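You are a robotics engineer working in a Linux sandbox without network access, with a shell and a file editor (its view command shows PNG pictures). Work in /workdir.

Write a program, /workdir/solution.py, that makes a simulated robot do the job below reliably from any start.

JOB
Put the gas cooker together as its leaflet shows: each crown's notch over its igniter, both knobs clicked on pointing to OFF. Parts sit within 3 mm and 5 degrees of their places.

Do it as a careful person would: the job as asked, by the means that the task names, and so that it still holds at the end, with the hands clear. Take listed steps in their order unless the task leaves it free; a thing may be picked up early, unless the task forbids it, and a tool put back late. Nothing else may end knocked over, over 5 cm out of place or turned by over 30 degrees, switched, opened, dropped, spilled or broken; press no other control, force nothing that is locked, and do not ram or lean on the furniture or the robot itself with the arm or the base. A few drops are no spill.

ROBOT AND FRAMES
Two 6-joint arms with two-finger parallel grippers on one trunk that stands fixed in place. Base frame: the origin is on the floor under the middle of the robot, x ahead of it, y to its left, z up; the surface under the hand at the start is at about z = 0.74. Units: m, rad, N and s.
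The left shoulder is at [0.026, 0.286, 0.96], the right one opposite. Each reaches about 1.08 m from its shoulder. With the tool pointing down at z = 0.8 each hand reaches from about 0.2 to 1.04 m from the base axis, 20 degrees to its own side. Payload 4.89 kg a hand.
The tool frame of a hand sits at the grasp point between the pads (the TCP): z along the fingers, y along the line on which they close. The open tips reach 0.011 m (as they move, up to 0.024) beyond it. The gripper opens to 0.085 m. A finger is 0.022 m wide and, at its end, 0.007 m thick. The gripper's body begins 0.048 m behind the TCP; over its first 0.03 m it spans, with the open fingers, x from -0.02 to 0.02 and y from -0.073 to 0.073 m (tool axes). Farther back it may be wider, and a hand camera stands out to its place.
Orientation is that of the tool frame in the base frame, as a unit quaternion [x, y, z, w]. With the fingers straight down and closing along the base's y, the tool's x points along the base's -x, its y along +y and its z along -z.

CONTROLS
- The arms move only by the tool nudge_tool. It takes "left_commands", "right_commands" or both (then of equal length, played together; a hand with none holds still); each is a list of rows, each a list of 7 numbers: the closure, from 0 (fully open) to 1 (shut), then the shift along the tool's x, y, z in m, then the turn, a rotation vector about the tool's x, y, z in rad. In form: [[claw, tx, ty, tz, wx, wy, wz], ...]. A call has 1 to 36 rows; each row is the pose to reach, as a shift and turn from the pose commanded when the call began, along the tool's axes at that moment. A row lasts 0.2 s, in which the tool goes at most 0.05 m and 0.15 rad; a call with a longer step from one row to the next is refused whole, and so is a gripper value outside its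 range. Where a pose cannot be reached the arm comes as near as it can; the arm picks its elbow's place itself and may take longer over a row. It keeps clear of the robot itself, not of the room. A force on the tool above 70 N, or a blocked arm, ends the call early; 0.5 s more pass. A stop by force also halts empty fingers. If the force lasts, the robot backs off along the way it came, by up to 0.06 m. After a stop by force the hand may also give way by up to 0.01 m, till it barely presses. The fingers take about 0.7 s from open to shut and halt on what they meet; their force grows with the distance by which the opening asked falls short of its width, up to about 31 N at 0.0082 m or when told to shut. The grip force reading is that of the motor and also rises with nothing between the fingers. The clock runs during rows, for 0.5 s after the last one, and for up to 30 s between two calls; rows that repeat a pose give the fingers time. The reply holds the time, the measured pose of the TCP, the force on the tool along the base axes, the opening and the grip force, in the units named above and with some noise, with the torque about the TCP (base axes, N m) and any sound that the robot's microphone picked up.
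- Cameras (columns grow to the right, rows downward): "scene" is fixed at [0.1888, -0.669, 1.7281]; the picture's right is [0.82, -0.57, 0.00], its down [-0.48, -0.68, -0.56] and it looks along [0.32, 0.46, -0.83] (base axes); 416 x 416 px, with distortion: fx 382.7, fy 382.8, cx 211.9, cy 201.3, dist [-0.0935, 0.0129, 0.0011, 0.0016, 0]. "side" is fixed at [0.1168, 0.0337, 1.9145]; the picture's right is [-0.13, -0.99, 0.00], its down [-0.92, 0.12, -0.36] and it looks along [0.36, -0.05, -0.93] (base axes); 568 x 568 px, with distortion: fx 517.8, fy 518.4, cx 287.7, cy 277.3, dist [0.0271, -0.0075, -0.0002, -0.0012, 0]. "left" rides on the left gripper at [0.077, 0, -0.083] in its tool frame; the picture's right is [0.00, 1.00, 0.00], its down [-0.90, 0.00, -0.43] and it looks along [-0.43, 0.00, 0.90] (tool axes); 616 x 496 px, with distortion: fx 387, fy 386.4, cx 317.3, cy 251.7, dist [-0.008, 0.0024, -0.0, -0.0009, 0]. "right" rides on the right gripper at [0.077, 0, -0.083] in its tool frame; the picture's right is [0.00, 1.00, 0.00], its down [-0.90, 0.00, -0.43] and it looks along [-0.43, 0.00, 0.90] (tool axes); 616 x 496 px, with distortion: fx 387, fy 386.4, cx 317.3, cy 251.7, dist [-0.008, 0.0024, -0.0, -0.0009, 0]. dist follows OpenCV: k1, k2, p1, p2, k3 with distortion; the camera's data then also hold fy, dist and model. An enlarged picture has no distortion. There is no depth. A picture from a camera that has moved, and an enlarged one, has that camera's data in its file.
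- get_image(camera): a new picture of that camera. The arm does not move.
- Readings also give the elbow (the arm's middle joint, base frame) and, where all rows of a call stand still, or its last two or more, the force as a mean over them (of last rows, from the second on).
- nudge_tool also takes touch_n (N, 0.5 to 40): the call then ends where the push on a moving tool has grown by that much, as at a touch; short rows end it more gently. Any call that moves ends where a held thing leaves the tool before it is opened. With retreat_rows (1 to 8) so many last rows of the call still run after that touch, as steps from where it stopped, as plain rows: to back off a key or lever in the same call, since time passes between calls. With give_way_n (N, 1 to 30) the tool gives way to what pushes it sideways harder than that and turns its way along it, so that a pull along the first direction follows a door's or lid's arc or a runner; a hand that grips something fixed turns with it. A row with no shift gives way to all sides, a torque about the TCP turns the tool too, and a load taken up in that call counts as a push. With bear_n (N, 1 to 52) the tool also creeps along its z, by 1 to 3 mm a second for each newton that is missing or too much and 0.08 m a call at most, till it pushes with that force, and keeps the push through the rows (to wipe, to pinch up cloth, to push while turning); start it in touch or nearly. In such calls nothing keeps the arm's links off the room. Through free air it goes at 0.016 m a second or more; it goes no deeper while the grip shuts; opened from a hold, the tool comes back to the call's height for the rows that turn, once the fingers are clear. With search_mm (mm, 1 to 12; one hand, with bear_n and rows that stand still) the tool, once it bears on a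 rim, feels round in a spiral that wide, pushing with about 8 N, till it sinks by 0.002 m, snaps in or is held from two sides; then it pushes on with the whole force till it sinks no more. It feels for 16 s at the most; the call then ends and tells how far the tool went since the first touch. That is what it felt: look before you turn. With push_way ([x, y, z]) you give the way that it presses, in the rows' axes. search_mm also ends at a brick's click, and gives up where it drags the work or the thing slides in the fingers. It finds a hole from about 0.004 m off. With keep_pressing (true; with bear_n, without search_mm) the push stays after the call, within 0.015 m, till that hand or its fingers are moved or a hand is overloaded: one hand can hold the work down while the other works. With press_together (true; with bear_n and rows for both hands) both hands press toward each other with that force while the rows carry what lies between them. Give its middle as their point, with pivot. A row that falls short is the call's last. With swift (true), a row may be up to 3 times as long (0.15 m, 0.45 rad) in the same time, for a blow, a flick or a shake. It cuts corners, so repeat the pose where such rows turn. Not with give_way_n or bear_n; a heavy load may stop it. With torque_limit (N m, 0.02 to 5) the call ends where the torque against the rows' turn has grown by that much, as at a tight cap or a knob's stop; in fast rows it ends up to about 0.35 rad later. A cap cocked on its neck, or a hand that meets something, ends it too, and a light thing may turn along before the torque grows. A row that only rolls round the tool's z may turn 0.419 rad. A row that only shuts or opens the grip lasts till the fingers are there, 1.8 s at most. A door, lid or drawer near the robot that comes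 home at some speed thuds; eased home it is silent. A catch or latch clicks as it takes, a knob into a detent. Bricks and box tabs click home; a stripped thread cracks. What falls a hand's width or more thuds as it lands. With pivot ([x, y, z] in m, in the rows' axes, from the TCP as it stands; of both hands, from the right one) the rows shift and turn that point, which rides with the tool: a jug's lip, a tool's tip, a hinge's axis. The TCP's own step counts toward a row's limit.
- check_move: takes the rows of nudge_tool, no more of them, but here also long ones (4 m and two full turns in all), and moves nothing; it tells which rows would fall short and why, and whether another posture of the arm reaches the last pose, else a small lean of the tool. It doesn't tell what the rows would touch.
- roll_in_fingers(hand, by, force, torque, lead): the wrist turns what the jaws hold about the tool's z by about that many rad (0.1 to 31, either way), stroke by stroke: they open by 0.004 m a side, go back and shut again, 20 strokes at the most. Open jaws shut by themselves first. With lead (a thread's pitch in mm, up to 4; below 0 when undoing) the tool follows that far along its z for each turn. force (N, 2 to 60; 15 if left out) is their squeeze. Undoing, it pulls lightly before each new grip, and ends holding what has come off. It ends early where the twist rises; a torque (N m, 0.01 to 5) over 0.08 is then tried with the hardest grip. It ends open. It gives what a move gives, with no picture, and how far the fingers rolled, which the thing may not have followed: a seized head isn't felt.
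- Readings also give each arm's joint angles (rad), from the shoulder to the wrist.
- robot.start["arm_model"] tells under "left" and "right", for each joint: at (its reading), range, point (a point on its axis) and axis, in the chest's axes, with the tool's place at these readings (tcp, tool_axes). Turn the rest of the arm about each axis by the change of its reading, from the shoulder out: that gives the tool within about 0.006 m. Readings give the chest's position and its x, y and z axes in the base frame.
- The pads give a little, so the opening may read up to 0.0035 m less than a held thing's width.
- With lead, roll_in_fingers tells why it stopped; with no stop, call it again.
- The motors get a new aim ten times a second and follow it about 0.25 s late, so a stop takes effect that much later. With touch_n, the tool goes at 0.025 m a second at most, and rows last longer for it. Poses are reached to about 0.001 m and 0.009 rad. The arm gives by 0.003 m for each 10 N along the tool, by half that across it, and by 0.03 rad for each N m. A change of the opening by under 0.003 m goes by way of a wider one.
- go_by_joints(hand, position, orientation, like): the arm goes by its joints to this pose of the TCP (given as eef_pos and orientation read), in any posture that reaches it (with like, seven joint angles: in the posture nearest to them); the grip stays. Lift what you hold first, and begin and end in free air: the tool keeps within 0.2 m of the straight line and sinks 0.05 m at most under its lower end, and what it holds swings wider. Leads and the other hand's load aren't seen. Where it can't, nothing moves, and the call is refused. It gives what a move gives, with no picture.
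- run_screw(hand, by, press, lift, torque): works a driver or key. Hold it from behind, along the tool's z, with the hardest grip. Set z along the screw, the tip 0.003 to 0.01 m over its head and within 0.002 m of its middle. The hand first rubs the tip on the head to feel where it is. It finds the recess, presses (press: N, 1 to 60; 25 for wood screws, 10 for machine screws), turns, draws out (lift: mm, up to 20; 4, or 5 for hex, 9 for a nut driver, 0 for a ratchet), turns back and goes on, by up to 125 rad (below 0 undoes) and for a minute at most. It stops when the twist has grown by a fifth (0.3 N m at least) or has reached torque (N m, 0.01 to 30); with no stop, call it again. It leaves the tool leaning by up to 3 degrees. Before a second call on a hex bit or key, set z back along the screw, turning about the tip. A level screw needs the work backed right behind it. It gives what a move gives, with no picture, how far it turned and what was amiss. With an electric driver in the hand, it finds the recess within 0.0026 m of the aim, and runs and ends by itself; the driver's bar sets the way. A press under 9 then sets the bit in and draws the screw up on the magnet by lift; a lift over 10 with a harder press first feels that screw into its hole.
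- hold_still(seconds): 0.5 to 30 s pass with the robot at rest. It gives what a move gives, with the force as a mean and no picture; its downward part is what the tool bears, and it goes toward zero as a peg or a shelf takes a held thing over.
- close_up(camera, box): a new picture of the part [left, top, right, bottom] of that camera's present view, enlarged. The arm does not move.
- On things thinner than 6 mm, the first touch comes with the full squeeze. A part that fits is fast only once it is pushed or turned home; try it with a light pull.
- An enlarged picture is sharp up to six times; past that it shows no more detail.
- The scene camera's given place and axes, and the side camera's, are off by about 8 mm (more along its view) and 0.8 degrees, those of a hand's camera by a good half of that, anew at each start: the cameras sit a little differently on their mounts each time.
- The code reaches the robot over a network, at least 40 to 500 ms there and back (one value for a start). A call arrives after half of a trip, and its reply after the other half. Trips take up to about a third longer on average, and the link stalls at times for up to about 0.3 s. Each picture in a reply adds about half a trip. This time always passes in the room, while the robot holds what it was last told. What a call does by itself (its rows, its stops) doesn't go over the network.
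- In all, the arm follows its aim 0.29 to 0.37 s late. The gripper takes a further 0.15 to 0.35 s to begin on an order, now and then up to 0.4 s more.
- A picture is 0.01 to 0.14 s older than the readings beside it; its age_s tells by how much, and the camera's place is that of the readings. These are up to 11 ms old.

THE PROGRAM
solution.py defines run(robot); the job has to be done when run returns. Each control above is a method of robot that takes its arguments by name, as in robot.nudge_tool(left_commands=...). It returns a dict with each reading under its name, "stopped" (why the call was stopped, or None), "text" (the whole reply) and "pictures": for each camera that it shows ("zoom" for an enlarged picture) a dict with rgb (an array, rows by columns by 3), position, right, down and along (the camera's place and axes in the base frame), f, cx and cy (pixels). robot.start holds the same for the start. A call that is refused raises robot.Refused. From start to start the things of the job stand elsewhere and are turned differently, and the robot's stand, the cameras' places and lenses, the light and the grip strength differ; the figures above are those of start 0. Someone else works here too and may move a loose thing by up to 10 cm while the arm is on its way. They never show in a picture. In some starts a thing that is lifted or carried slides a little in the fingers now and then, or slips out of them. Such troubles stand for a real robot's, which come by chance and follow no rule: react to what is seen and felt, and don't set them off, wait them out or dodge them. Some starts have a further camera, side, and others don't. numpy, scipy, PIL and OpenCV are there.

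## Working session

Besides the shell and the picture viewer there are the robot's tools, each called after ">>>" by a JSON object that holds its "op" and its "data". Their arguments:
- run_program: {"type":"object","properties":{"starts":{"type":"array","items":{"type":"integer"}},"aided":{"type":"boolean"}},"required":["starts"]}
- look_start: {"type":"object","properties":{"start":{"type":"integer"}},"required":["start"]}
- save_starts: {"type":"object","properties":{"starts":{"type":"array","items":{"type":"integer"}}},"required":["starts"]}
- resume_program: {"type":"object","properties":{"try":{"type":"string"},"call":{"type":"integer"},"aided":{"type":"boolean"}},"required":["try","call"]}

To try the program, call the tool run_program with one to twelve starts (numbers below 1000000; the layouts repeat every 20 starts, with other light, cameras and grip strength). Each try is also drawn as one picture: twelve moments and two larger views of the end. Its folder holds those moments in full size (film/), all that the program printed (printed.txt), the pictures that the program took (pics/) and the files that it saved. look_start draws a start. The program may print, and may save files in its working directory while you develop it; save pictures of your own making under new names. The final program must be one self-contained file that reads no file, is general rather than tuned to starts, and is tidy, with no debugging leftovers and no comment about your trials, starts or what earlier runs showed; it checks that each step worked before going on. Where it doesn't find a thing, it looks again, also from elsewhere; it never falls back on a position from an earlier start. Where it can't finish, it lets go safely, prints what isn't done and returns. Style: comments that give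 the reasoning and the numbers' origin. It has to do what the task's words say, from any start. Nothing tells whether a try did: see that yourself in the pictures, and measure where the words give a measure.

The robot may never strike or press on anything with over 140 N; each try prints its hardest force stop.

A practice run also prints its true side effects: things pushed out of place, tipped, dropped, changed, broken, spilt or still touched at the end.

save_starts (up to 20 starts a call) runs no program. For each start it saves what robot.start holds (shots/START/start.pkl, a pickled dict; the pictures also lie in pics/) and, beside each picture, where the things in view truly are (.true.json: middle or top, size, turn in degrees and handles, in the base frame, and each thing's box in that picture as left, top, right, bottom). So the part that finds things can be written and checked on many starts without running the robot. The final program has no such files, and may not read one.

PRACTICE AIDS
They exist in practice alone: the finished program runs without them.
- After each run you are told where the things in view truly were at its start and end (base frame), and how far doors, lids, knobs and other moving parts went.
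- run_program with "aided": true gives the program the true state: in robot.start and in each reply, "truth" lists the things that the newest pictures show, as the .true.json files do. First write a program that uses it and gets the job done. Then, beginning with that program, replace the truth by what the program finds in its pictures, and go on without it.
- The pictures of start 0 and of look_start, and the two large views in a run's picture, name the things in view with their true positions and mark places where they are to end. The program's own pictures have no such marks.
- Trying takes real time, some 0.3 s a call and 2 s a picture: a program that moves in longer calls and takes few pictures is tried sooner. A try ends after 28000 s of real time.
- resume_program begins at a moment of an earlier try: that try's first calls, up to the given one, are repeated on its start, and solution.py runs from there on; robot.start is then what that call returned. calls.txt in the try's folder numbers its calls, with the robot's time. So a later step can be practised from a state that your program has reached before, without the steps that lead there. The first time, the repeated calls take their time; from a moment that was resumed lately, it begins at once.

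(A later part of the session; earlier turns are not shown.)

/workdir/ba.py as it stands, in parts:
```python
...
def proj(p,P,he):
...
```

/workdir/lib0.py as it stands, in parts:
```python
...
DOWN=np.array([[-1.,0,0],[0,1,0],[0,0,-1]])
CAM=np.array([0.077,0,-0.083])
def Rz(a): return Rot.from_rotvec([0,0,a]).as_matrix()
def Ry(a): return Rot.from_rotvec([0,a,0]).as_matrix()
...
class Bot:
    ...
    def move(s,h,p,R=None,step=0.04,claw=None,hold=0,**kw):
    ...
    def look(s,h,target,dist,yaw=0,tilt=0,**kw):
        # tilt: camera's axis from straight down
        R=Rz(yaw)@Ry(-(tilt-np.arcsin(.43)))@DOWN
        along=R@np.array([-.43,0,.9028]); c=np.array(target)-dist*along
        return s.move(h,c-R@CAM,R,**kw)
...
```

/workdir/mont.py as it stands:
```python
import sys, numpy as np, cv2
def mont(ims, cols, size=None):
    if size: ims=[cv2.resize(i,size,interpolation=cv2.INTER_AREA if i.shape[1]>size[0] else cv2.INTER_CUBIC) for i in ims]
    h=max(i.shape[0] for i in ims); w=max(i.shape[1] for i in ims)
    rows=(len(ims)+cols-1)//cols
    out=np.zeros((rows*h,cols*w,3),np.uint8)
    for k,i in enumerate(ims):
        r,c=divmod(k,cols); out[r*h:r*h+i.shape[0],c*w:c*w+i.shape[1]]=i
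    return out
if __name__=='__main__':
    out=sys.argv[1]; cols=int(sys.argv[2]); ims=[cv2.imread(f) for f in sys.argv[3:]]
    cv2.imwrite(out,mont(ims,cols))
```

>>> {"op": "run_program", "data": {"starts": [0,5], "aided": true}}

```text
start 0: the program ran to its end; ended at 216 s after 109 calls; force stops 0; side effects: none; picture: runs/006_start0/film.png
truly, at the start (base frame, m): cooker body middle [0.504, -0.07, 0.788], turned -90.0 degrees; large drip pan middle [0.413, -0.48, 0.756], turned -57.0 degrees; large burner crown middle [0.501, -0.349, 0.76], turned 137.0 degrees; large cooker ring cap middle [0.595, -0.349, 0.756], turned -21.0 degrees; square cooker grid middle [0.645, -0.504, 0.772], turned 78.0 degrees; small drip pan middle [0.382, 0.323, 0.756], turned -170.0 degrees; small burner crown middle [0.519, 0.18, 0.76], turned -26.0 degrees; small cooker ring cap middle [0.691, 0.207, 0.756], turned 80.0 degrees; square cooker grid middle [0.643, 0.394, 0.772], turned 156.0 degrees; gas knob middle [0.677, 0.039, 0.754], turned -94.0 degrees; gas knob middle [0.392, 0.201, 0.762], turned -20.0 degrees; parts board middle [0.528, 0.276, 0.744], turned -88.0 degrees; gas cooker leaflet middle [0.833, -0.062, 0.873], turned -87.0 degrees; parts board middle [0.503, -0.421, 0.744], turned -93.0 degrees
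truly, at the end (base frame, m): cooker body middle [0.504, -0.07, 0.788], turned -90.0 degrees; large drip pan middle [0.414, -0.481, 0.756], turned -56.0 degrees; large burner crown middle [0.501, -0.349, 0.76], turned 137.0 degrees; large cooker ring cap middle [0.595, -0.349, 0.756], turned -21.0 degrees; square cooker grid middle [0.653, -0.481, 0.772], turned 83.0 degrees; small drip pan middle [0.382, 0.323, 0.756], turned -170.0 degrees; small burner crown middle [0.519, 0.18, 0.76], turned -26.0 degrees; small cooker ring cap middle [0.691, 0.207, 0.756], turned 80.0 degrees; square cooker grid middle [0.643, 0.394, 0.772], turned 156.0 degrees; gas knob middle [0.677, 0.039, 0.754], turned -94.0 degrees; gas knob middle [0.392, 0.201, 0.762], turned -20.0 degrees; parts board middle [0.503, -0.421, 0.744], turned -93.0 degrees; parts board middle [0.528, 0.276, 0.744], turned -88.0 degrees
.4 w 0.04 rel [ -5. -46. -40.] (83.0, 3) Fz 0.8 [0.12, -0.03, -0.03]  []
  lift 118.3 w 0.0397 rel [ -5. -46. -38.] (83.0, 5) Fz -1.4 [0.07, -0.04, 0.0]  []
  hold 124.2 w 0.0397 rel [ -5. -46. -38.] (83.0, 5) Fz -1.1 [0.07, -0.02, -0.02]  []
  up 125.5 w 0.0397 rel [ -5. -46. -38.] (83.0, 5) Fz -1.7 [0.14, -0.01, -0.01]  []
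  side 128.1 w 0.0397 rel [ -5. -47. -39.] (83.0, 4) Fz -1.4 [0.06, 0.0, 0.01]  []
  back 130.9 w 0.0397 rel [ -5. -46. -38.] (83.0, 5) Fz -1.9 [0.09, 0.0, -0.02]  []
  hold 136.5 w 0.0397 rel [ -5. -46. -38.] (83.0, 5) Fz -2.4 [0.1, 0.02, 0.0]  []
  put 140.9 w 0.0397 rel [ -6. -47. -39.] (83.0, 4) Fz -1.6 [0.05, -0.03, -0.02] stopped in row 1 (right hand): the force on the tool changed by as much as was asked; the commanded pose now lies on the row's line, as far along as t []
pA
  down 152.6 w 0.012 rel [ -1. -57. -22.] (-57.0, 0) Fz -0.3 [0.0, 0.01, 0.03]  []
  grip 154.2 w 0.0044 rel [ -0. -58. -22.] (-56.0, 0) Fz -0.3 [-0.04, -0.01, -0.02]  []
  lift 156.1 w 0.0044 rel [  0. -58. -23.] (-56.0, 2) Fz -1.6 [0.01, 0.01, -0.01]  []
  hold 161.9 w 0.0044 rel [  0. -58. -24.] (-56.0, 2) Fz -0.9 [0.01, -0.01, -0.02]  []
  up 163.3 w 0.0044 rel [  1. -58. -24.] (-56.0, 2) Fz -1.1 [0.06, 0.01, 0.02]  []
  side 165.2 w 0.0044 rel [ -0. -58. -24.] (-56.0, 2) Fz -0.4 [0.03, -0.03, 0.02]  []
  back 167.1 w 0.0044 rel [  0. -58. -23.] (-56.0, 2) Fz 0.0 [0.01, 0.01, 0.01]  []
  hold 172.8 w 0.0044 rel [  0. -58. -24.] (-56.0, 2) Fz -1.4 [0.04, 0.03, 0.0]  []
  put 176.5 w 0.0044 rel [  0. -58. -22.] (-56.0, 0) Fz -0.4 [-0.03, -0.04, 0.0] stopped in row 1 (right hand): the force on the tool changed by as much as was asked; the commanded pose now lies on the row's line, as far along as t []
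pB
  down 187.2 w 0.0119 rel [  1. -56. -19.] (-56.0, 0) Fz -0.4 [0.02, 0.01, -0.02]  []
  grip 188.5 w 0.0044 rel [ -0. -56. -19.] (-56.0, 0) Fz -0.8 [-0.05, 0.03, 0.03]  []
  lift 190.5 w 0.0044 rel [  0. -56. -21.] (-56.0, 2) Fz -0.6 [0.07, -0.01, 0.0]  []
  hold 196.3 w 0.0044 rel [  0. -56. -21.] (-56.0, 2) Fz -1.0 [0.03, 0.01, 0.02]  []
  up 197.6 w 0.0044 rel [  1. -57. -20.] (-56.0, 2) Fz -1.1 [0.03, -0.01, 0.01]  []
  side 199.6 w 0.0044 rel [ -1. -57. -20.] (-57.0, 2) Fz -1.4 [0.05, -0.02, 0.03]  []
  back 201.5 w 0.0044 rel [ -0. -56. -21.] (-56.0, 2) Fz 0.1 [0.04, -0.01, 0.03]  []
  hold 207.1 w 0.0044 rel [  1. -57. -21.] (-56.0, 2) Fz -0.6 [0.05, 0.03, -0.01]  []
  put 210.4 w 0.0047 rel [  0. -57. -19.] (-56.0, 0) Fz 1.0 [-0.09, 0.13, 0.03]  []

start 5: the program ran to its end; ended at 210 s after 109 calls; force stops 0; side effects: none; picture: runs/006_start5/film.png
truly, at the start (base frame, m): cooker body middle [0.604, -0.02, 0.788], turned -90.0 degrees; large drip pan middle [0.487, -0.388, 0.756], turned -18.0 degrees; large burner crown middle [0.507, -0.267, 0.76], turned 75.0 degrees; large cooker ring cap middle [0.589, -0.267, 0.756], turned -90.0 degrees; square cooker grid middle [0.743, -0.366, 0.776], turned 142.0 degrees; small drip pan middle [0.502, 0.406, 0.756], turned -9.0 degrees; small burner crown middle [0.514, 0.273, 0.76], turned 40.0 degrees; small cooker ring cap middle [0.618, 0.27, 0.756], turned -160.0 degrees; square cooker grid middle [0.74, 0.451, 0.772], turned -70.0 degrees; gas knob middle [0.78, -0.085, 0.754], turned 89.0 degrees; gas knob middle [0.705, 0.27, 0.762], turned -178.0 degrees; parts board middle [0.634, 0.342, 0.744], turned -84.0 degrees; parts board middle [0.604, -0.352, 0.744],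 turned -90.0 degrees
truly, at the end (base frame, m): cooker body middle [0.604, -0.02, 0.788], turned -90.0 degrees; large drip pan middle [0.488, -0.389, 0.756], turned -18.0 degrees; large burner crown middle [0.507, -0.267, 0.76], turned 75.0 degrees; large cooker ring cap middle [0.589, -0.267, 0.756], turned -90.0 degrees; square cooker grid middle [0.763, -0.35, 0.772], turned 146.0 degrees; small drip pan middle [0.502, 0.406, 0.756], turned -9.0 degrees; small burner crown middle [0.514, 0.273, 0.76], turned 40.0 degrees; small cooker ring cap middle [0.618, 0.27, 0.756], turned -160.0 degrees; square cooker grid middle [0.74, 0.451, 0.772], turned -70.0 degrees; gas knob middle [0.78, -0.085, 0.754], turned 89.0 degrees; gas knob middle [0.705, 0.27, 0.762], turned -178.0 degrees; parts board middle [0.604, -0.352, 0.744], turned -90.0 degrees; parts board middle [0.634, 0.342, 0.744], turned -84.0 degrees
401 rel [-25. -39. -40.] (146.0, 3) Fz 0.6 [0.1, -0.08, -0.02]  []
  lift 113.2 w 0.0394 rel [-26. -39. -39.] (146.0, 5) Fz -2.2 [0.05, -0.05, -0.02]  []
  hold 118.8 w 0.0394 rel [-26. -39. -39.] (146.0, 5) Fz -2.4 [0.03, -0.06, 0.0]  []
  up 120.1 w 0.0394 rel [-26. -39. -39.] (146.0, 5) Fz -1.2 [0.04, -0.02, 0.02]  []
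  side 122.7 w 0.0394 rel [-26. -40. -38.] (146.0, 5) Fz -2.5 [0.08, -0.02, 0.0]  []
  back 125.3 w 0.0394 rel [-26. -39. -38.] (146.0, 5) Fz -2.4 [0.08, -0.02, -0.01]  []
  hold 130.9 w 0.0394 rel [-26. -39. -38.] (146.0, 5) Fz -1.1 [0.07, -0.02, -0.02]  []
  put 134.5 w 0.0394 rel [-26. -39. -39.] (146.0, 4) Fz -0.4 [0.06, -0.11, 0.01] stopped in row 1 (right hand): the force on the tool changed by as much as was asked; the commanded pose now lies on the row's line, as far along as t []
pA
  down 145.9 w 0.0123 rel [ -1. -61. -22.] (-18.0, 0) Fz -1.2 [-0.03, -0.05, 0.0]  []
  grip 147.4 w 0.0034 rel [ -0. -59. -22.] (-18.0, 0) Fz 1.3 [-0.02, 0.05, 0.04]  []
  lift 149.3 w 0.0034 rel [  0. -58. -23.] (-18.0, 1) Fz -0.5 [-0.01, -0.01, -0.01]  []
  hold 155.0 w 0.0034 rel [  0. -58. -24.] (-18.0, 2) Fz -1.0 [0.02, 0.0, -0.04]  []
  up 156.3 w 0.0034 rel [ -0. -58. -24.] (-18.0, 2) Fz -0.8 [0.05, -0.02, -0.03]  []
  side 159.1 w 0.0034 rel [ -0. -58. -25.] (-18.0, 2) Fz -0.6 [0.05, -0.01, 0.01]  []
  back 161.7 w 0.0034 rel [ -0. -58. -25.] (-18.0, 2) Fz -0.3 [0.05, -0.03, 0.01]  []
  hold 167.2 w 0.0034 rel [ -0. -58. -25.] (-18.0, 2) Fz -0.6 [0.03, -0.03, 0.0]  []
  put 170.8 w 0.0034 rel [ -0. -59. -23.] (-18.0, 0) Fz -0.3 [0.02, -0.02, -0.02] stopped in row 1 (right hand): the force on the tool changed by as much as was asked; the commanded pose now lies on the row's line, as far along as t []
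pB
  down 181.2 w 0.0122 rel [  0. -57. -20.] (-18.0, 0) Fz 0.0 [-0.02, 0.01, -0.01]  []
  grip 182.5 w 0.004 rel [  0. -57. -20.] (-18.0, 0) Fz 0.0 [-0.03, 0.03, 0.0]  []
  lift 184.4 w 0.004 rel [  0. -57. -21.] (-18.0, 2) Fz -1.0 [0.02, -0.01, 0.0]  []
  hold 190.1 w 0.004 rel [  0. -57. -22.] (-18.0, 2) Fz 0.0 [0.02, 0.01, -0.04]  []
  up 191.4 w 0.004 rel [  0. -56. -22.] (-18.0, 2) Fz -0.9 [0.06, -0.01, 0.0]  []
  side 193.5 w 0.004 rel [  0. -56. -22.] (-18.0, 2) Fz -1.2 [0.07, 0.05, 0.05]  []
  back 195.4 w 0.004 rel [  1. -57. -22.] (-18.0, 2) Fz -0.2 [0.04, 0.02, 0.0]  []
  hold 200.9 w 0.004 rel [  1. -58. -22.] (-18.0, 2) Fz -1.1 [0.02, 0.0, -0.01]  []
  put 204.3 w 0.004 rel [ -1. -57. -20.] (-18.0, 0) Fz 2.0 [-0.09, -0.02, -0.05]  []
```

```bash
cd /workdir; for s in 0 5; do head -32 runs/006_start$s/printed.txt | cut -c1-75 | grep -v -E "down|  up|back"; done; python3 -c "
import cv2
from mont import mont
cv2.imwrite('v/p2.png',mont([cv2.imread(f'runs/006_start5/{n}_held.png') for n in ('gA','gB','gC','gD')],4,(462,372)))
"
```

```text
gA
  grip 10.1 w 0.0054 rel [-41.   8. -35.] (78.0, 3) Fz -0.2 [0.0, 0.01, 0.0
  lift 12.4 w 0.0 rel [-34.  13. -87.] (81.0, 3) Fz -0.1 [0.02, -0.05, 0.03
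  hold 18.3 w 0.0 rel [-34.  13. -87.] (81.0, 3) Fz -0.7 [0.03, 0.01, 0.0] 
  side 21.3 w 0.0 rel [ -36. -186. -186.] (81.0, 3) Fz 0.7 [0.0, -0.01, -0.
  hold 28.7 w 0.0 rel [ -33.   13. -186.] (81.0, 3) Fz -0.3 [0.02, 0.0, -0.
  put 32.0 w 0.0 rel [-35.  15. -46.] (81.0, 3) Fz -0.4 [0.0, 0.01, 0.01] s
gB
  grip 44.7 w 0.0057 rel [-61.   8. -28.] (83.0, 3) Fz -0.1 [-0.03, 0.04, -
  lift 46.7 w 0.0057 rel [-60.   8. -29.] (83.0, 3) Fz -1.7 [0.01, -0.08, 0
  hold 52.5 w 0.0057 rel [-60.   8. -29.] (83.0, 3) Fz -1.3 [-0.02, -0.07, 
  side 56.6 w 0.0057 rel [-61.   8. -28.] (82.0, 3) Fz -1.0 [0.04, -0.09, 0
  hold 65.1 w 0.0057 rel [-61.   8. -28.] (83.0, 3) Fz -1.5 [-0.03, -0.11, 
  put 68.5 w 0.0057 rel [-61.   8. -28.] (83.0, 3) Fz 2.1 [-0.02, -0.03, 0.
gC
  grip 81.5 w 0.0187 rel [ 56. -71. -14.] (83.0, 3) Fz 0.1 [0.13, 0.08, 0.0
  lift 83.4 w 0.0187 rel [ 55. -71. -12.] (83.0, 3) Fz -1.1 [0.12, 0.11, -0
  hold 89.3 w 0.0187 rel [ 55. -71. -12.] (83.0, 3) Fz -2.6 [0.1, 0.08, -0.
  side 92.4 w 0.0187 rel [ 55. -71. -12.] (83.0, 3) Fz -1.5 [0.12, 0.11, -0
  hold 100.0 w 0.0187 rel [ 55. -71. -12.] (83.0, 3) Fz -1.7 [0.1, 0.09, 0.
  put 103.5 w 0.0187 rel [ 56. -70. -12.] (83.0, 2) Fz -1.4 [0.11, 0.07, 0.
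gD
gA
  grip 9.8 w 0.0061 rel [-33.  25. -38.] (142.0, 0) Fz -0.3 [0.0, 0.0, 0.08
  lift 11.7 w 0.0055 rel [-33.  26. -39.] (142.0, 1) Fz -1.4 [-0.03, -0.02,
  hold 17.4 w 0.0055 rel [-33.  26. -39.] (142.0, 1) Fz -1.8 [-0.07, -0.06,
  side 20.4 w 0.0055 rel [-33.  25. -38.] (142.0, 0) Fz -2.2 [-0.03, -0.04,
  hold 27.7 w 0.0055 rel [-33.  25. -39.] (142.0, 0) Fz -2.4 [-0.05, -0.03,
  put 31.2 w 0.0055 rel [-32.  25. -38.] (142.0, 1) Fz 0.4 [0.01, 0.0, 0.02
gB
  grip 43.3 w 0.0059 rel [-50.  35. -28.] (144.0, 3) Fz 2.9 [-0.17, 0.14, 0
  lift 45.2 w 0.0059 rel [-49.  39. -29.] (142.0, 2) Fz 0.0 [-0.08, -0.07, 
  hold 50.9 w 0.0059 rel [-49.  38. -29.] (142.0, 1) Fz -1.8 [-0.06, -0.08,
  side 53.0 w 0.0 rel [ -44.   41. -176.] (142.0, 0) Fz -0.4 [0.06, 0.02, 0
  hold 59.4 w 0.0 rel [ -43.   38. -179.] (142.0, 0) Fz -0.4 [-0.03, 0.02, 
  put 62.4 w 0.0 rel [-38.  40. -42.] (143.0, 5) Fz 2.0 [-0.01, 0.02, 0.05]
gC
  grip 75.1 w 0.019 rel [ 18. -88. -20.] (146.0, 3) Fz -0.4 [0.15, -0.01, -
  lift 77.0 w 0.019 rel [ 18. -88. -19.] (146.0, 3) Fz -1.6 [0.15, 0.04, 0.
  hold 82.8 w 0.019 rel [ 18. -88. -19.] (146.0, 3) Fz -1.6 [0.15, 0.02, 0.
  side 86.6 w 0.019 rel [ 17. -87. -19.] (146.0, 3) Fz -2.6 [0.13, 0.04, 0.
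  hold 95.0 w 0.019 rel [ 17. -88. -18.] (146.0, 3) Fz -0.8 [0.14, 0.06, 0.
  put 98.3 w 0.019 rel [ 16. -89. -18.] (146.0, 3) Fz 0.8 [0.15, 0.01, -0.0
gD
```

View /workdir/v/p2.png

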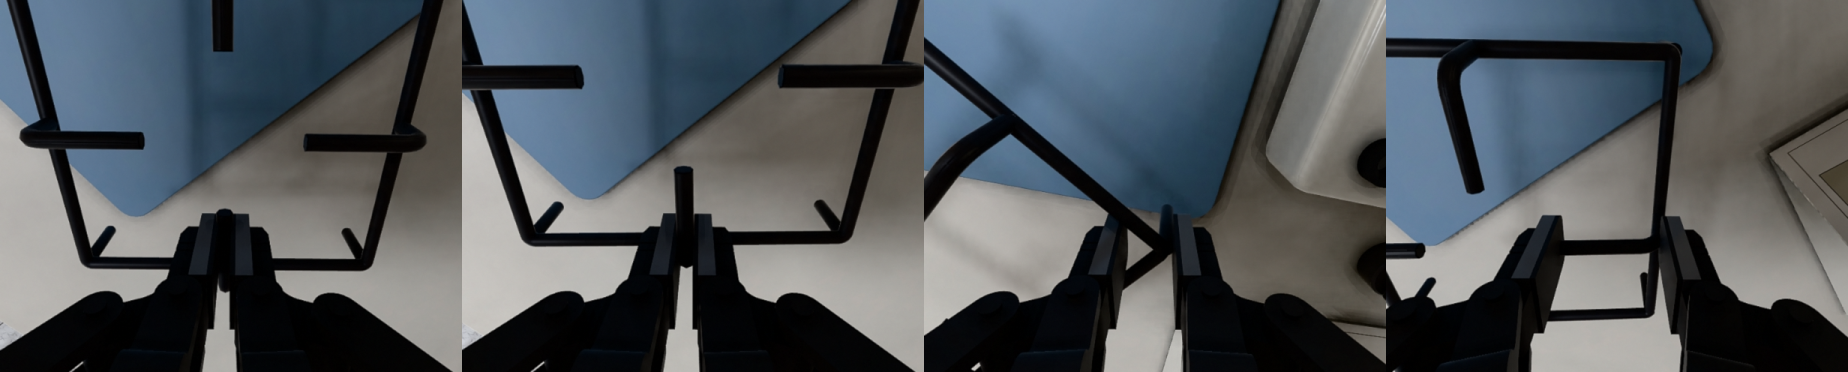

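```bash
cd /workdir; for s in 0 5; do grep -n -E "stopped|thud|sound" runs/006_start$s/printed.txt | grep -v "changed by as much" | cut -c1-330; done; sed -n 11,20p runs/006_start5/printed.txt | cut -c1-120;  grep "pan" runs/005_start0/printed.txt | tail -3 | cut -c1-100; sed -n 66,80p runs/005_start0/calls.txt | tr '\n' ';'
```

```text
4:  lift 12.4 w 0.0 rel [-34.  13. -87.] (81.0, 3) Fz -0.1 [0.02, -0.05, 0.03] stopped in row 6 (right hand): the held thing left the tool; the commanded pose is now the measured one []
17:  side 53.0 w 0.0 rel [ -44.   41. -176.] (142.0, 0) Fz -0.4 [0.06, 0.02, 0.02] stopped in row 1 (right hand): the held thing left the tool; the commanded pose is now the measured one []
gB
  down 41.8 w 0.025 rel [-47.  41. -28.] (142.0, 5) Fz -0.4 [-0.01, 0.04, 0.0]  []
  grip 43.3 w 0.0059 rel [-50.  35. -28.] (144.0, 3) Fz 2.9 [-0.17, 0.14, 0.0]  []
  lift 45.2 w 0.0059 rel [-49.  39. -29.] (142.0, 2) Fz 0.0 [-0.08, -0.07, 0.0]  []
  hold 50.9 w 0.0059 rel [-49.  38. -29.] (142.0, 1) Fz -1.8 [-0.06, -0.08, 0.0]  []
  up 52.2 w 0.0 rel [ -44.   41. -176.] (142.0, 0) Fz -0.5 [0.0, 0.0, 0.01]  []
  side 53.0 w 0.0 rel [ -44.   41. -176.] (142.0, 0) Fz -0.4 [0.06, 0.02, 0.02] stopped in row 1 (right hand): the held 
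  back 53.9 w 0.0 rel [ -43.   38. -178.] (142.0, 0) Fz -0.1 [-0.01, 0.02, 0.0]  []
  hold 59.4 w 0.0 rel [ -43.   38. -179.] (142.0, 0) Fz -0.4 [-0.03, 0.02, 0.0]  []
  put 62.4 w 0.0 rel [-38.  40. -42.] (143.0, 5) Fz 2.0 [-0.01, 0.02, 0.05] stopped in row 1 (right hand): the force on 
[{'name': 'large drip pan', 'centre': [0.413, -0.481, 0.855], 'size': [0.108, 0.108, 0.016], 'yaw': 
pan show t 110.7 pos [0.4498, -0.1606, 1.0002] F [0.6, 0.3, -0.4] T [0.0, 0.01, 0.02] w 0.0004 g 25.
pan put t 116.5 pos [0.4129, -0.422, 0.7852] F [1.5, 0.1, 0.4] T [-0.01, 0.01, 0.03] w 0.0004 g 24.7
66 102.3 s nudge_tool;67 103.7 s nudge_tool;68 105.6 s nudge_tool;69 105.7 s get_image;70 105.9 s get_image;71 107.9 s nudge_tool;72 110.7 s nudge_tool;73 110.8 s close_up;74 113.1 s nudge_tool;75 115.3 s nudge_tool;76 116.5 s nudge_tool;77 117.8 s nudge_tool;78 118.8 s nudge_tool;79 120.5 s nudge_tool;80 122.8 s nudge_tool;
```

```bash
cd /workdir; cat > meas.py <<'E'
from ba import *
HE=np.array([-0.001,0.00061,-0.00625,-0.00805,0.00336,0.00947])
def L(n,r='003'): return pickle.load(open(f'runs/{r}_start0/{n}.pkl','rb'))
def samp(p,uv):
    im=cv2.GaussianBlur(p['rgb'].astype(np.float32),(0,0),0.8)
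    return cv2.remap(im,uv[...,0].astype(np.float32),uv[...,1].astype(np.float32),cv2.INTER_LINEAR,borderMode=cv2.BORDER_REPLICATE)
def ringfit(views,x0,arcs=None,rng=(8,5,3,2),fix=None):
    # x0: cx,cy,z,r ; arcs: per view (centre angle, half width) in degrees
    x=np.array(x0,float)
    for R in rng:
        obs=[]
        for i,p in enumerate(views):
            c,hw=arcs[i] if arcs and arcs[i] else (0,180)
            a=np.radians(np.linspace(c-hw,c+hw,80))
            P=lambda x,a=a,d=0:np.c_[x[0]+(x[3]+d)*np.cos(a),x[1]+(x[3]+d)*np.sin(a),x[2]+0*a]
            uv=proj(p,P(x),HE); t=proj(p,P(x,a+.01),HE)-uv; n=np.c_[t[:,1],-t[:,0]];n/=np.linalg.norm(n,axis=1)[:,None]
            s=np.arange(-R,R+.01,.25); pr=samp(p,uv[:,None]+s[None,:,None]*n[:,None])
            g=np.linalg.norm(np.gradient(pr,axis=1),axis=2); k=g.argmax(1)
            obs.append((p,P,uv+s[k][:,None]*n,n))
        def f(y):
            e=[((proj(p,P(y),HE)-q)*n).sum(1) for p,P,q,n in obs]
            if fix is not None: e.append((y[:2]-fix)*1e5)
            return np.concatenate(e)
        r=least_squares(f,x,loss='cauchy',f_scale=.5,x_scale=1e-3); x=r.x
    return x,np.median(abs(r.fun))
def tri(obs):
    r=least_squares(lambda P:np.concatenate([proj(p,P,HE)[0]-uv for p,uv in obs]),[.5,-.1,.8],x_scale=1e-3); return r.x,abs(r.fun).max()
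np.set_printoptions(precision=4,suppress=True)
if __name__=='__main__':
  for nm,c,rings in [('Lcr',(.5005,-.3485),[(.772,.0285,None),(.772,.0205,None),(.772,.0133,None),(.758,.0285,(180,50))]),
                   ('Lcap',(.5945,-.3485),[(.7625,.0295,(0,70)),(.756,.0295,(180,50))]),
                   ('Lpan',(.413,-.4795),[(.764,.054,None),(.764,.051,None),(.750,.0454,(0,60)),(.750,.0302,None)]),
                   ('knob',(.677,.039),[(.756,.018,(0,80)),(.740,.018,(180,70))])]:
    for z,r,arc in rings:
        print(nm,*ringfit([L(nm+'_0'),L(nm+'_1')],[*c,z,r],[None,arc]))
  for nm,c,rings in [('bL',(.5287,.0213),[(.822,.0275,0),(.822,.017,0),(.821,.0285,1)]),('bS',(.5277,-.1625),[(.822,.0215,0),(.822,.011,0),(.821,.0225,1)])]:
    for z,r,k in rings:
        print(nm,*ringfit([L(f'{nm}_{i}','004') for i in range(3)],[*c,z,r],[None,(180,50),(260,50)] if k else None))
  k=[L(f'kL_{i}','004') for i in range(3)]
  print('spindle top',tri([(k[0],(337,297)),(k[1],(927-616,310)),(k[2],(1501-1232,303))]))
  print('collar',*ringfit(k,[.403,.0223,.802,.0085]))
  print('spindle r',46.5/k[0]['f']*(k[0]['position'][2]+.006-.818), 36.5/k[1]['f']*.245)
  s=[L(f'so_{i}','004') for i in range(3)]
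  print('socket top',*ringfit(s,[.4605,-.046,.809,.0095],[None,(0,70),(80,70)]))
  print('socket bottom',*ringfit(s,[.4605,-.046,.800,.0095],[None,(180,70),(260,70)]))
  g=[L('grid_0'),L('grid_1')]
  for nm,a,b in [('corner',(1139-616,106),(549,668-500)),('corner',(780-616,34),(139,606-500)),('corner',(719-616,386),(146,802-500)),('corner',(1062-616,453),(411,828-500)),('tip',(849-616,237),(245,790-500)),('tip',(998-616,267),(375,803-500)),('tip',(939-616,177),(327,765-500)),('foot',(797-616,52),(153,546-500)),('foot',(1116-616,120),(534,609-500))]:
    print(nm,*tri([(g[0],a),(g[1],b)]))
E
python3 meas.py
```

```text
Lcr [ 0.5013 -0.3493  0.7718  0.029 ] 0.26721421061179734
Lcr [ 0.5013 -0.3493  0.7719  0.021 ] 0.270763282588521
Lcr [ 0.5001 -0.3495  0.7716  0.0124] 0.6107553710264632
Lcr [ 0.4993 -0.3494  0.7595  0.0287] 0.4490952917751089
Lcap [ 0.595  -0.3488  0.7624  0.0293] 0.22846344601768137
Lcap [ 0.595  -0.3488  0.7565  0.03  ] 0.3312379143881067
Lpan [ 0.4133 -0.4798  0.7639  0.0549] 0.4443169487829862
Lpan [ 0.4134 -0.4797  0.764   0.0516] 0.30107679843776824
Lpan [ 0.4133 -0.4798  0.751   0.0459] 0.24618803702864306
Lpan [ 0.4134 -0.4798  0.7508  0.0306] 0.3159983863914949
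knob [0.677  0.0393 0.7566 0.0177] 0.27235634605028547
knob [0.6771 0.0394 0.743  0.0187] 0.28089341274548374
bL [0.5283 0.0218 0.8242 0.0284] 0.28803159429078784
bL [0.5282 0.0218 0.8227 0.0169] 0.3355946041965928
bL [0.5282 0.0218 0.8212 0.0288] 0.4434960634914895
bS [ 0.5282 -0.1622  0.8209  0.0228] 0.6258357631868089
bS [ 0.5282 -0.1622  0.8228  0.0109] 0.5378016667599125
bS [ 0.5282 -0.1628  0.8219  0.0233] 0.416611923447601
spindle top (array([0.4052, 0.0217, 0.818 ]), np.float64(2.185198682656278))
collar [0.4029 0.0221 0.8036 0.0084] 1.2839157460557493
spindle r 0.003964928292046937 0.003886353759235115
socket top [ 0.4602 -0.0465  0.8093  0.0091] 0.27716619679901444
socket bottom [ 0.4603 -0.0458  0.8024  0.0093] 0.7196614606652655
corner [ 0.593  -0.4236  0.7778] 1.4419824932173242
corner [ 0.5643 -0.5576  0.7766] 0.6983575867529055
corner [ 0.698  -0.5851  0.768 ] 0.6087667220156163
corner [ 0.726  -0.4521  0.7689] 2.5415830731826645
tip [ 0.641  -0.5307  0.7962] 0.93346216304937
tip [ 0.6521 -0.4793  0.7961] 1.3673441671990645
tip [ 0.6209 -0.4994  0.7982] 0.9959718943109124
foot [ 0.563  -0.5564  0.7498] 1.0076940918523576
foot [ 0.5927 -0.4232  0.7492] 0.626692091955988
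```

```bash
cd /workdir; cat > shelf.py <<'E'
from ba import *
def S(i,c): return pickle.load(open(f'shots/{i}/start.pkl','rb'))['pictures'][c]
obs=[(S(3,'side'),(383,507),(.654,-.02)),(S(8,'scene'),(293,323),(.604,-.07)),(S(10,'scene'),(326,291),(.504,-.07)),(S(11,'scene'),(314,293),(.504,-.07)),(S(15,'side'),(522,185),(.554,.03))]
r=least_squares(lambda P:np.concatenate([proj(p,P+[b[0],b[1],0],np.zeros(6))[0]-uv for p,uv,b in obs]),[.3,-.5,1.3]);print(r.x,r.fun.round())
def onz(p,uv,z):
    r=least_squares(lambda P:proj(p,[P[0],P[1],z],np.zeros(6))[0]-uv,[.5,0]);return r.x.round(3)
p=S(0,'side'); print('table corners start0',onz(p,(25,428),.74),onz(p,(43,127),.74),onz(p,(568,362),.74),onz(p,(400,92),.74))
p=S(15,'side'); print('table corners start15',onz(p,(310,458),.74),onz(p,(546,358),.74),onz(p,(138,225),.74))
E
python3 shelf.py
```

```text
[ 0.29635342 -0.69861545  1.35496012] [-3. -2.  1.  2. -8. -2.  4. -0.  0.  1.]
table corners start0 [0.294 0.585] [1.087 0.578] [ 0.283 -0.631] [ 1.082 -0.409]
table corners start15 [ 0.352 -0.624] [ 1.124 -0.616] [0.394 0.688]
```

```bash
cd /workdir; cat >> shelf.py <<'E'
p=S(0,'side'); print('floor/wall start0',onz(p,(120,425),0),onz(p,(120,475),0))
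p=S(4,'side'); print('floor/wall start4',onz(p,(712-568,885-568),0),onz(p,(706-568,930-568),0))
E
python3 shelf.py | tail -2
cat > ex5.py <<'E'
def run(robot):
    b=Bot(robot)
    T=robot.start['truth']
    body=[t for t in T if t['name']=='cooker body'][0]
    C=np.array([*body['centre'][:2],0.80])
    pickle.dump(T,open('truth.pkl','wb'))
    def cam(h,c,yaw,tilt):
        R=Rz(np.radians(yaw))@Ry(-(np.radians(tilt)-np.arcsin(.43)))@DOWN
        return b.move(h,np.array(c)-R@CAM,R,hold=2,step=.048)
    def snap(name,h):
        rep=robot.get_image(camera=h); p=rep['pictures'][h]
        pickle.dump({**{k:v for k,v in p.items() if k!='rgb'},'png':cv2.imencode('.png',p['rgb'])[1],'w':b.last[h+'_gripper_width']},open(name+'.pkl','wb'))
    for h,o,s in (('right','left',-1),('left','right',1)):
        b.move(o,[0.40,-s*0.40,1.05],DOWN,step=.048)
        for k,(x,y,tilt) in enumerate([(.44,.36,5),(.62,.36,15),(.62,.10,15),(.44,.10,5)]):
            cam(h,[x,s*y,1.16],0,tilt); snap(f'sv_{h}{k}',h)
        for k,(yaw,tilt,d) in enumerate([(0,0,.30),(0,40,.30),(80,15,.30),(-80,15,.30)]):
            if k==3: b.look(h,C,d,0,np.radians(tilt),step=.048)
            b.look(h,C,d,np.radians(yaw),np.radians(tilt),hold=2,step=.048); snap(f'cal_{h}{k}',h)
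        b.look(h,C,.3,0,np.radians(15),step=.048)
        for i,t in enumerate(T):
            if t['name'] in('cooker body','parts board','gas cooker leaflet'): continue
            if (t['centre'][1]-C[1])*s<0: continue
            P=np.array(t['centre']); up=1.0 if P[0]>C[0]+.14 and abs(P[1]-C[1])<.27 else 0
            for k,(dx,dy) in enumerate([(-.02,0),(-.13,-s*.07)]):
                cam(h,P+[dx-.03*up,dy,.27],0,[15,25][k]); snap(f'p{i}_{h}{k}',h)
        b.move(h,[0.45,s*0.3,1.05],DOWN,step=.048)
E
cat lib0.py ex5.py > solution.py
```

```text
floor/wall start0 [0.371 0.601] [0.205 0.602]
floor/wall start4 [0.388 0.592] [0.211 0.587]
```

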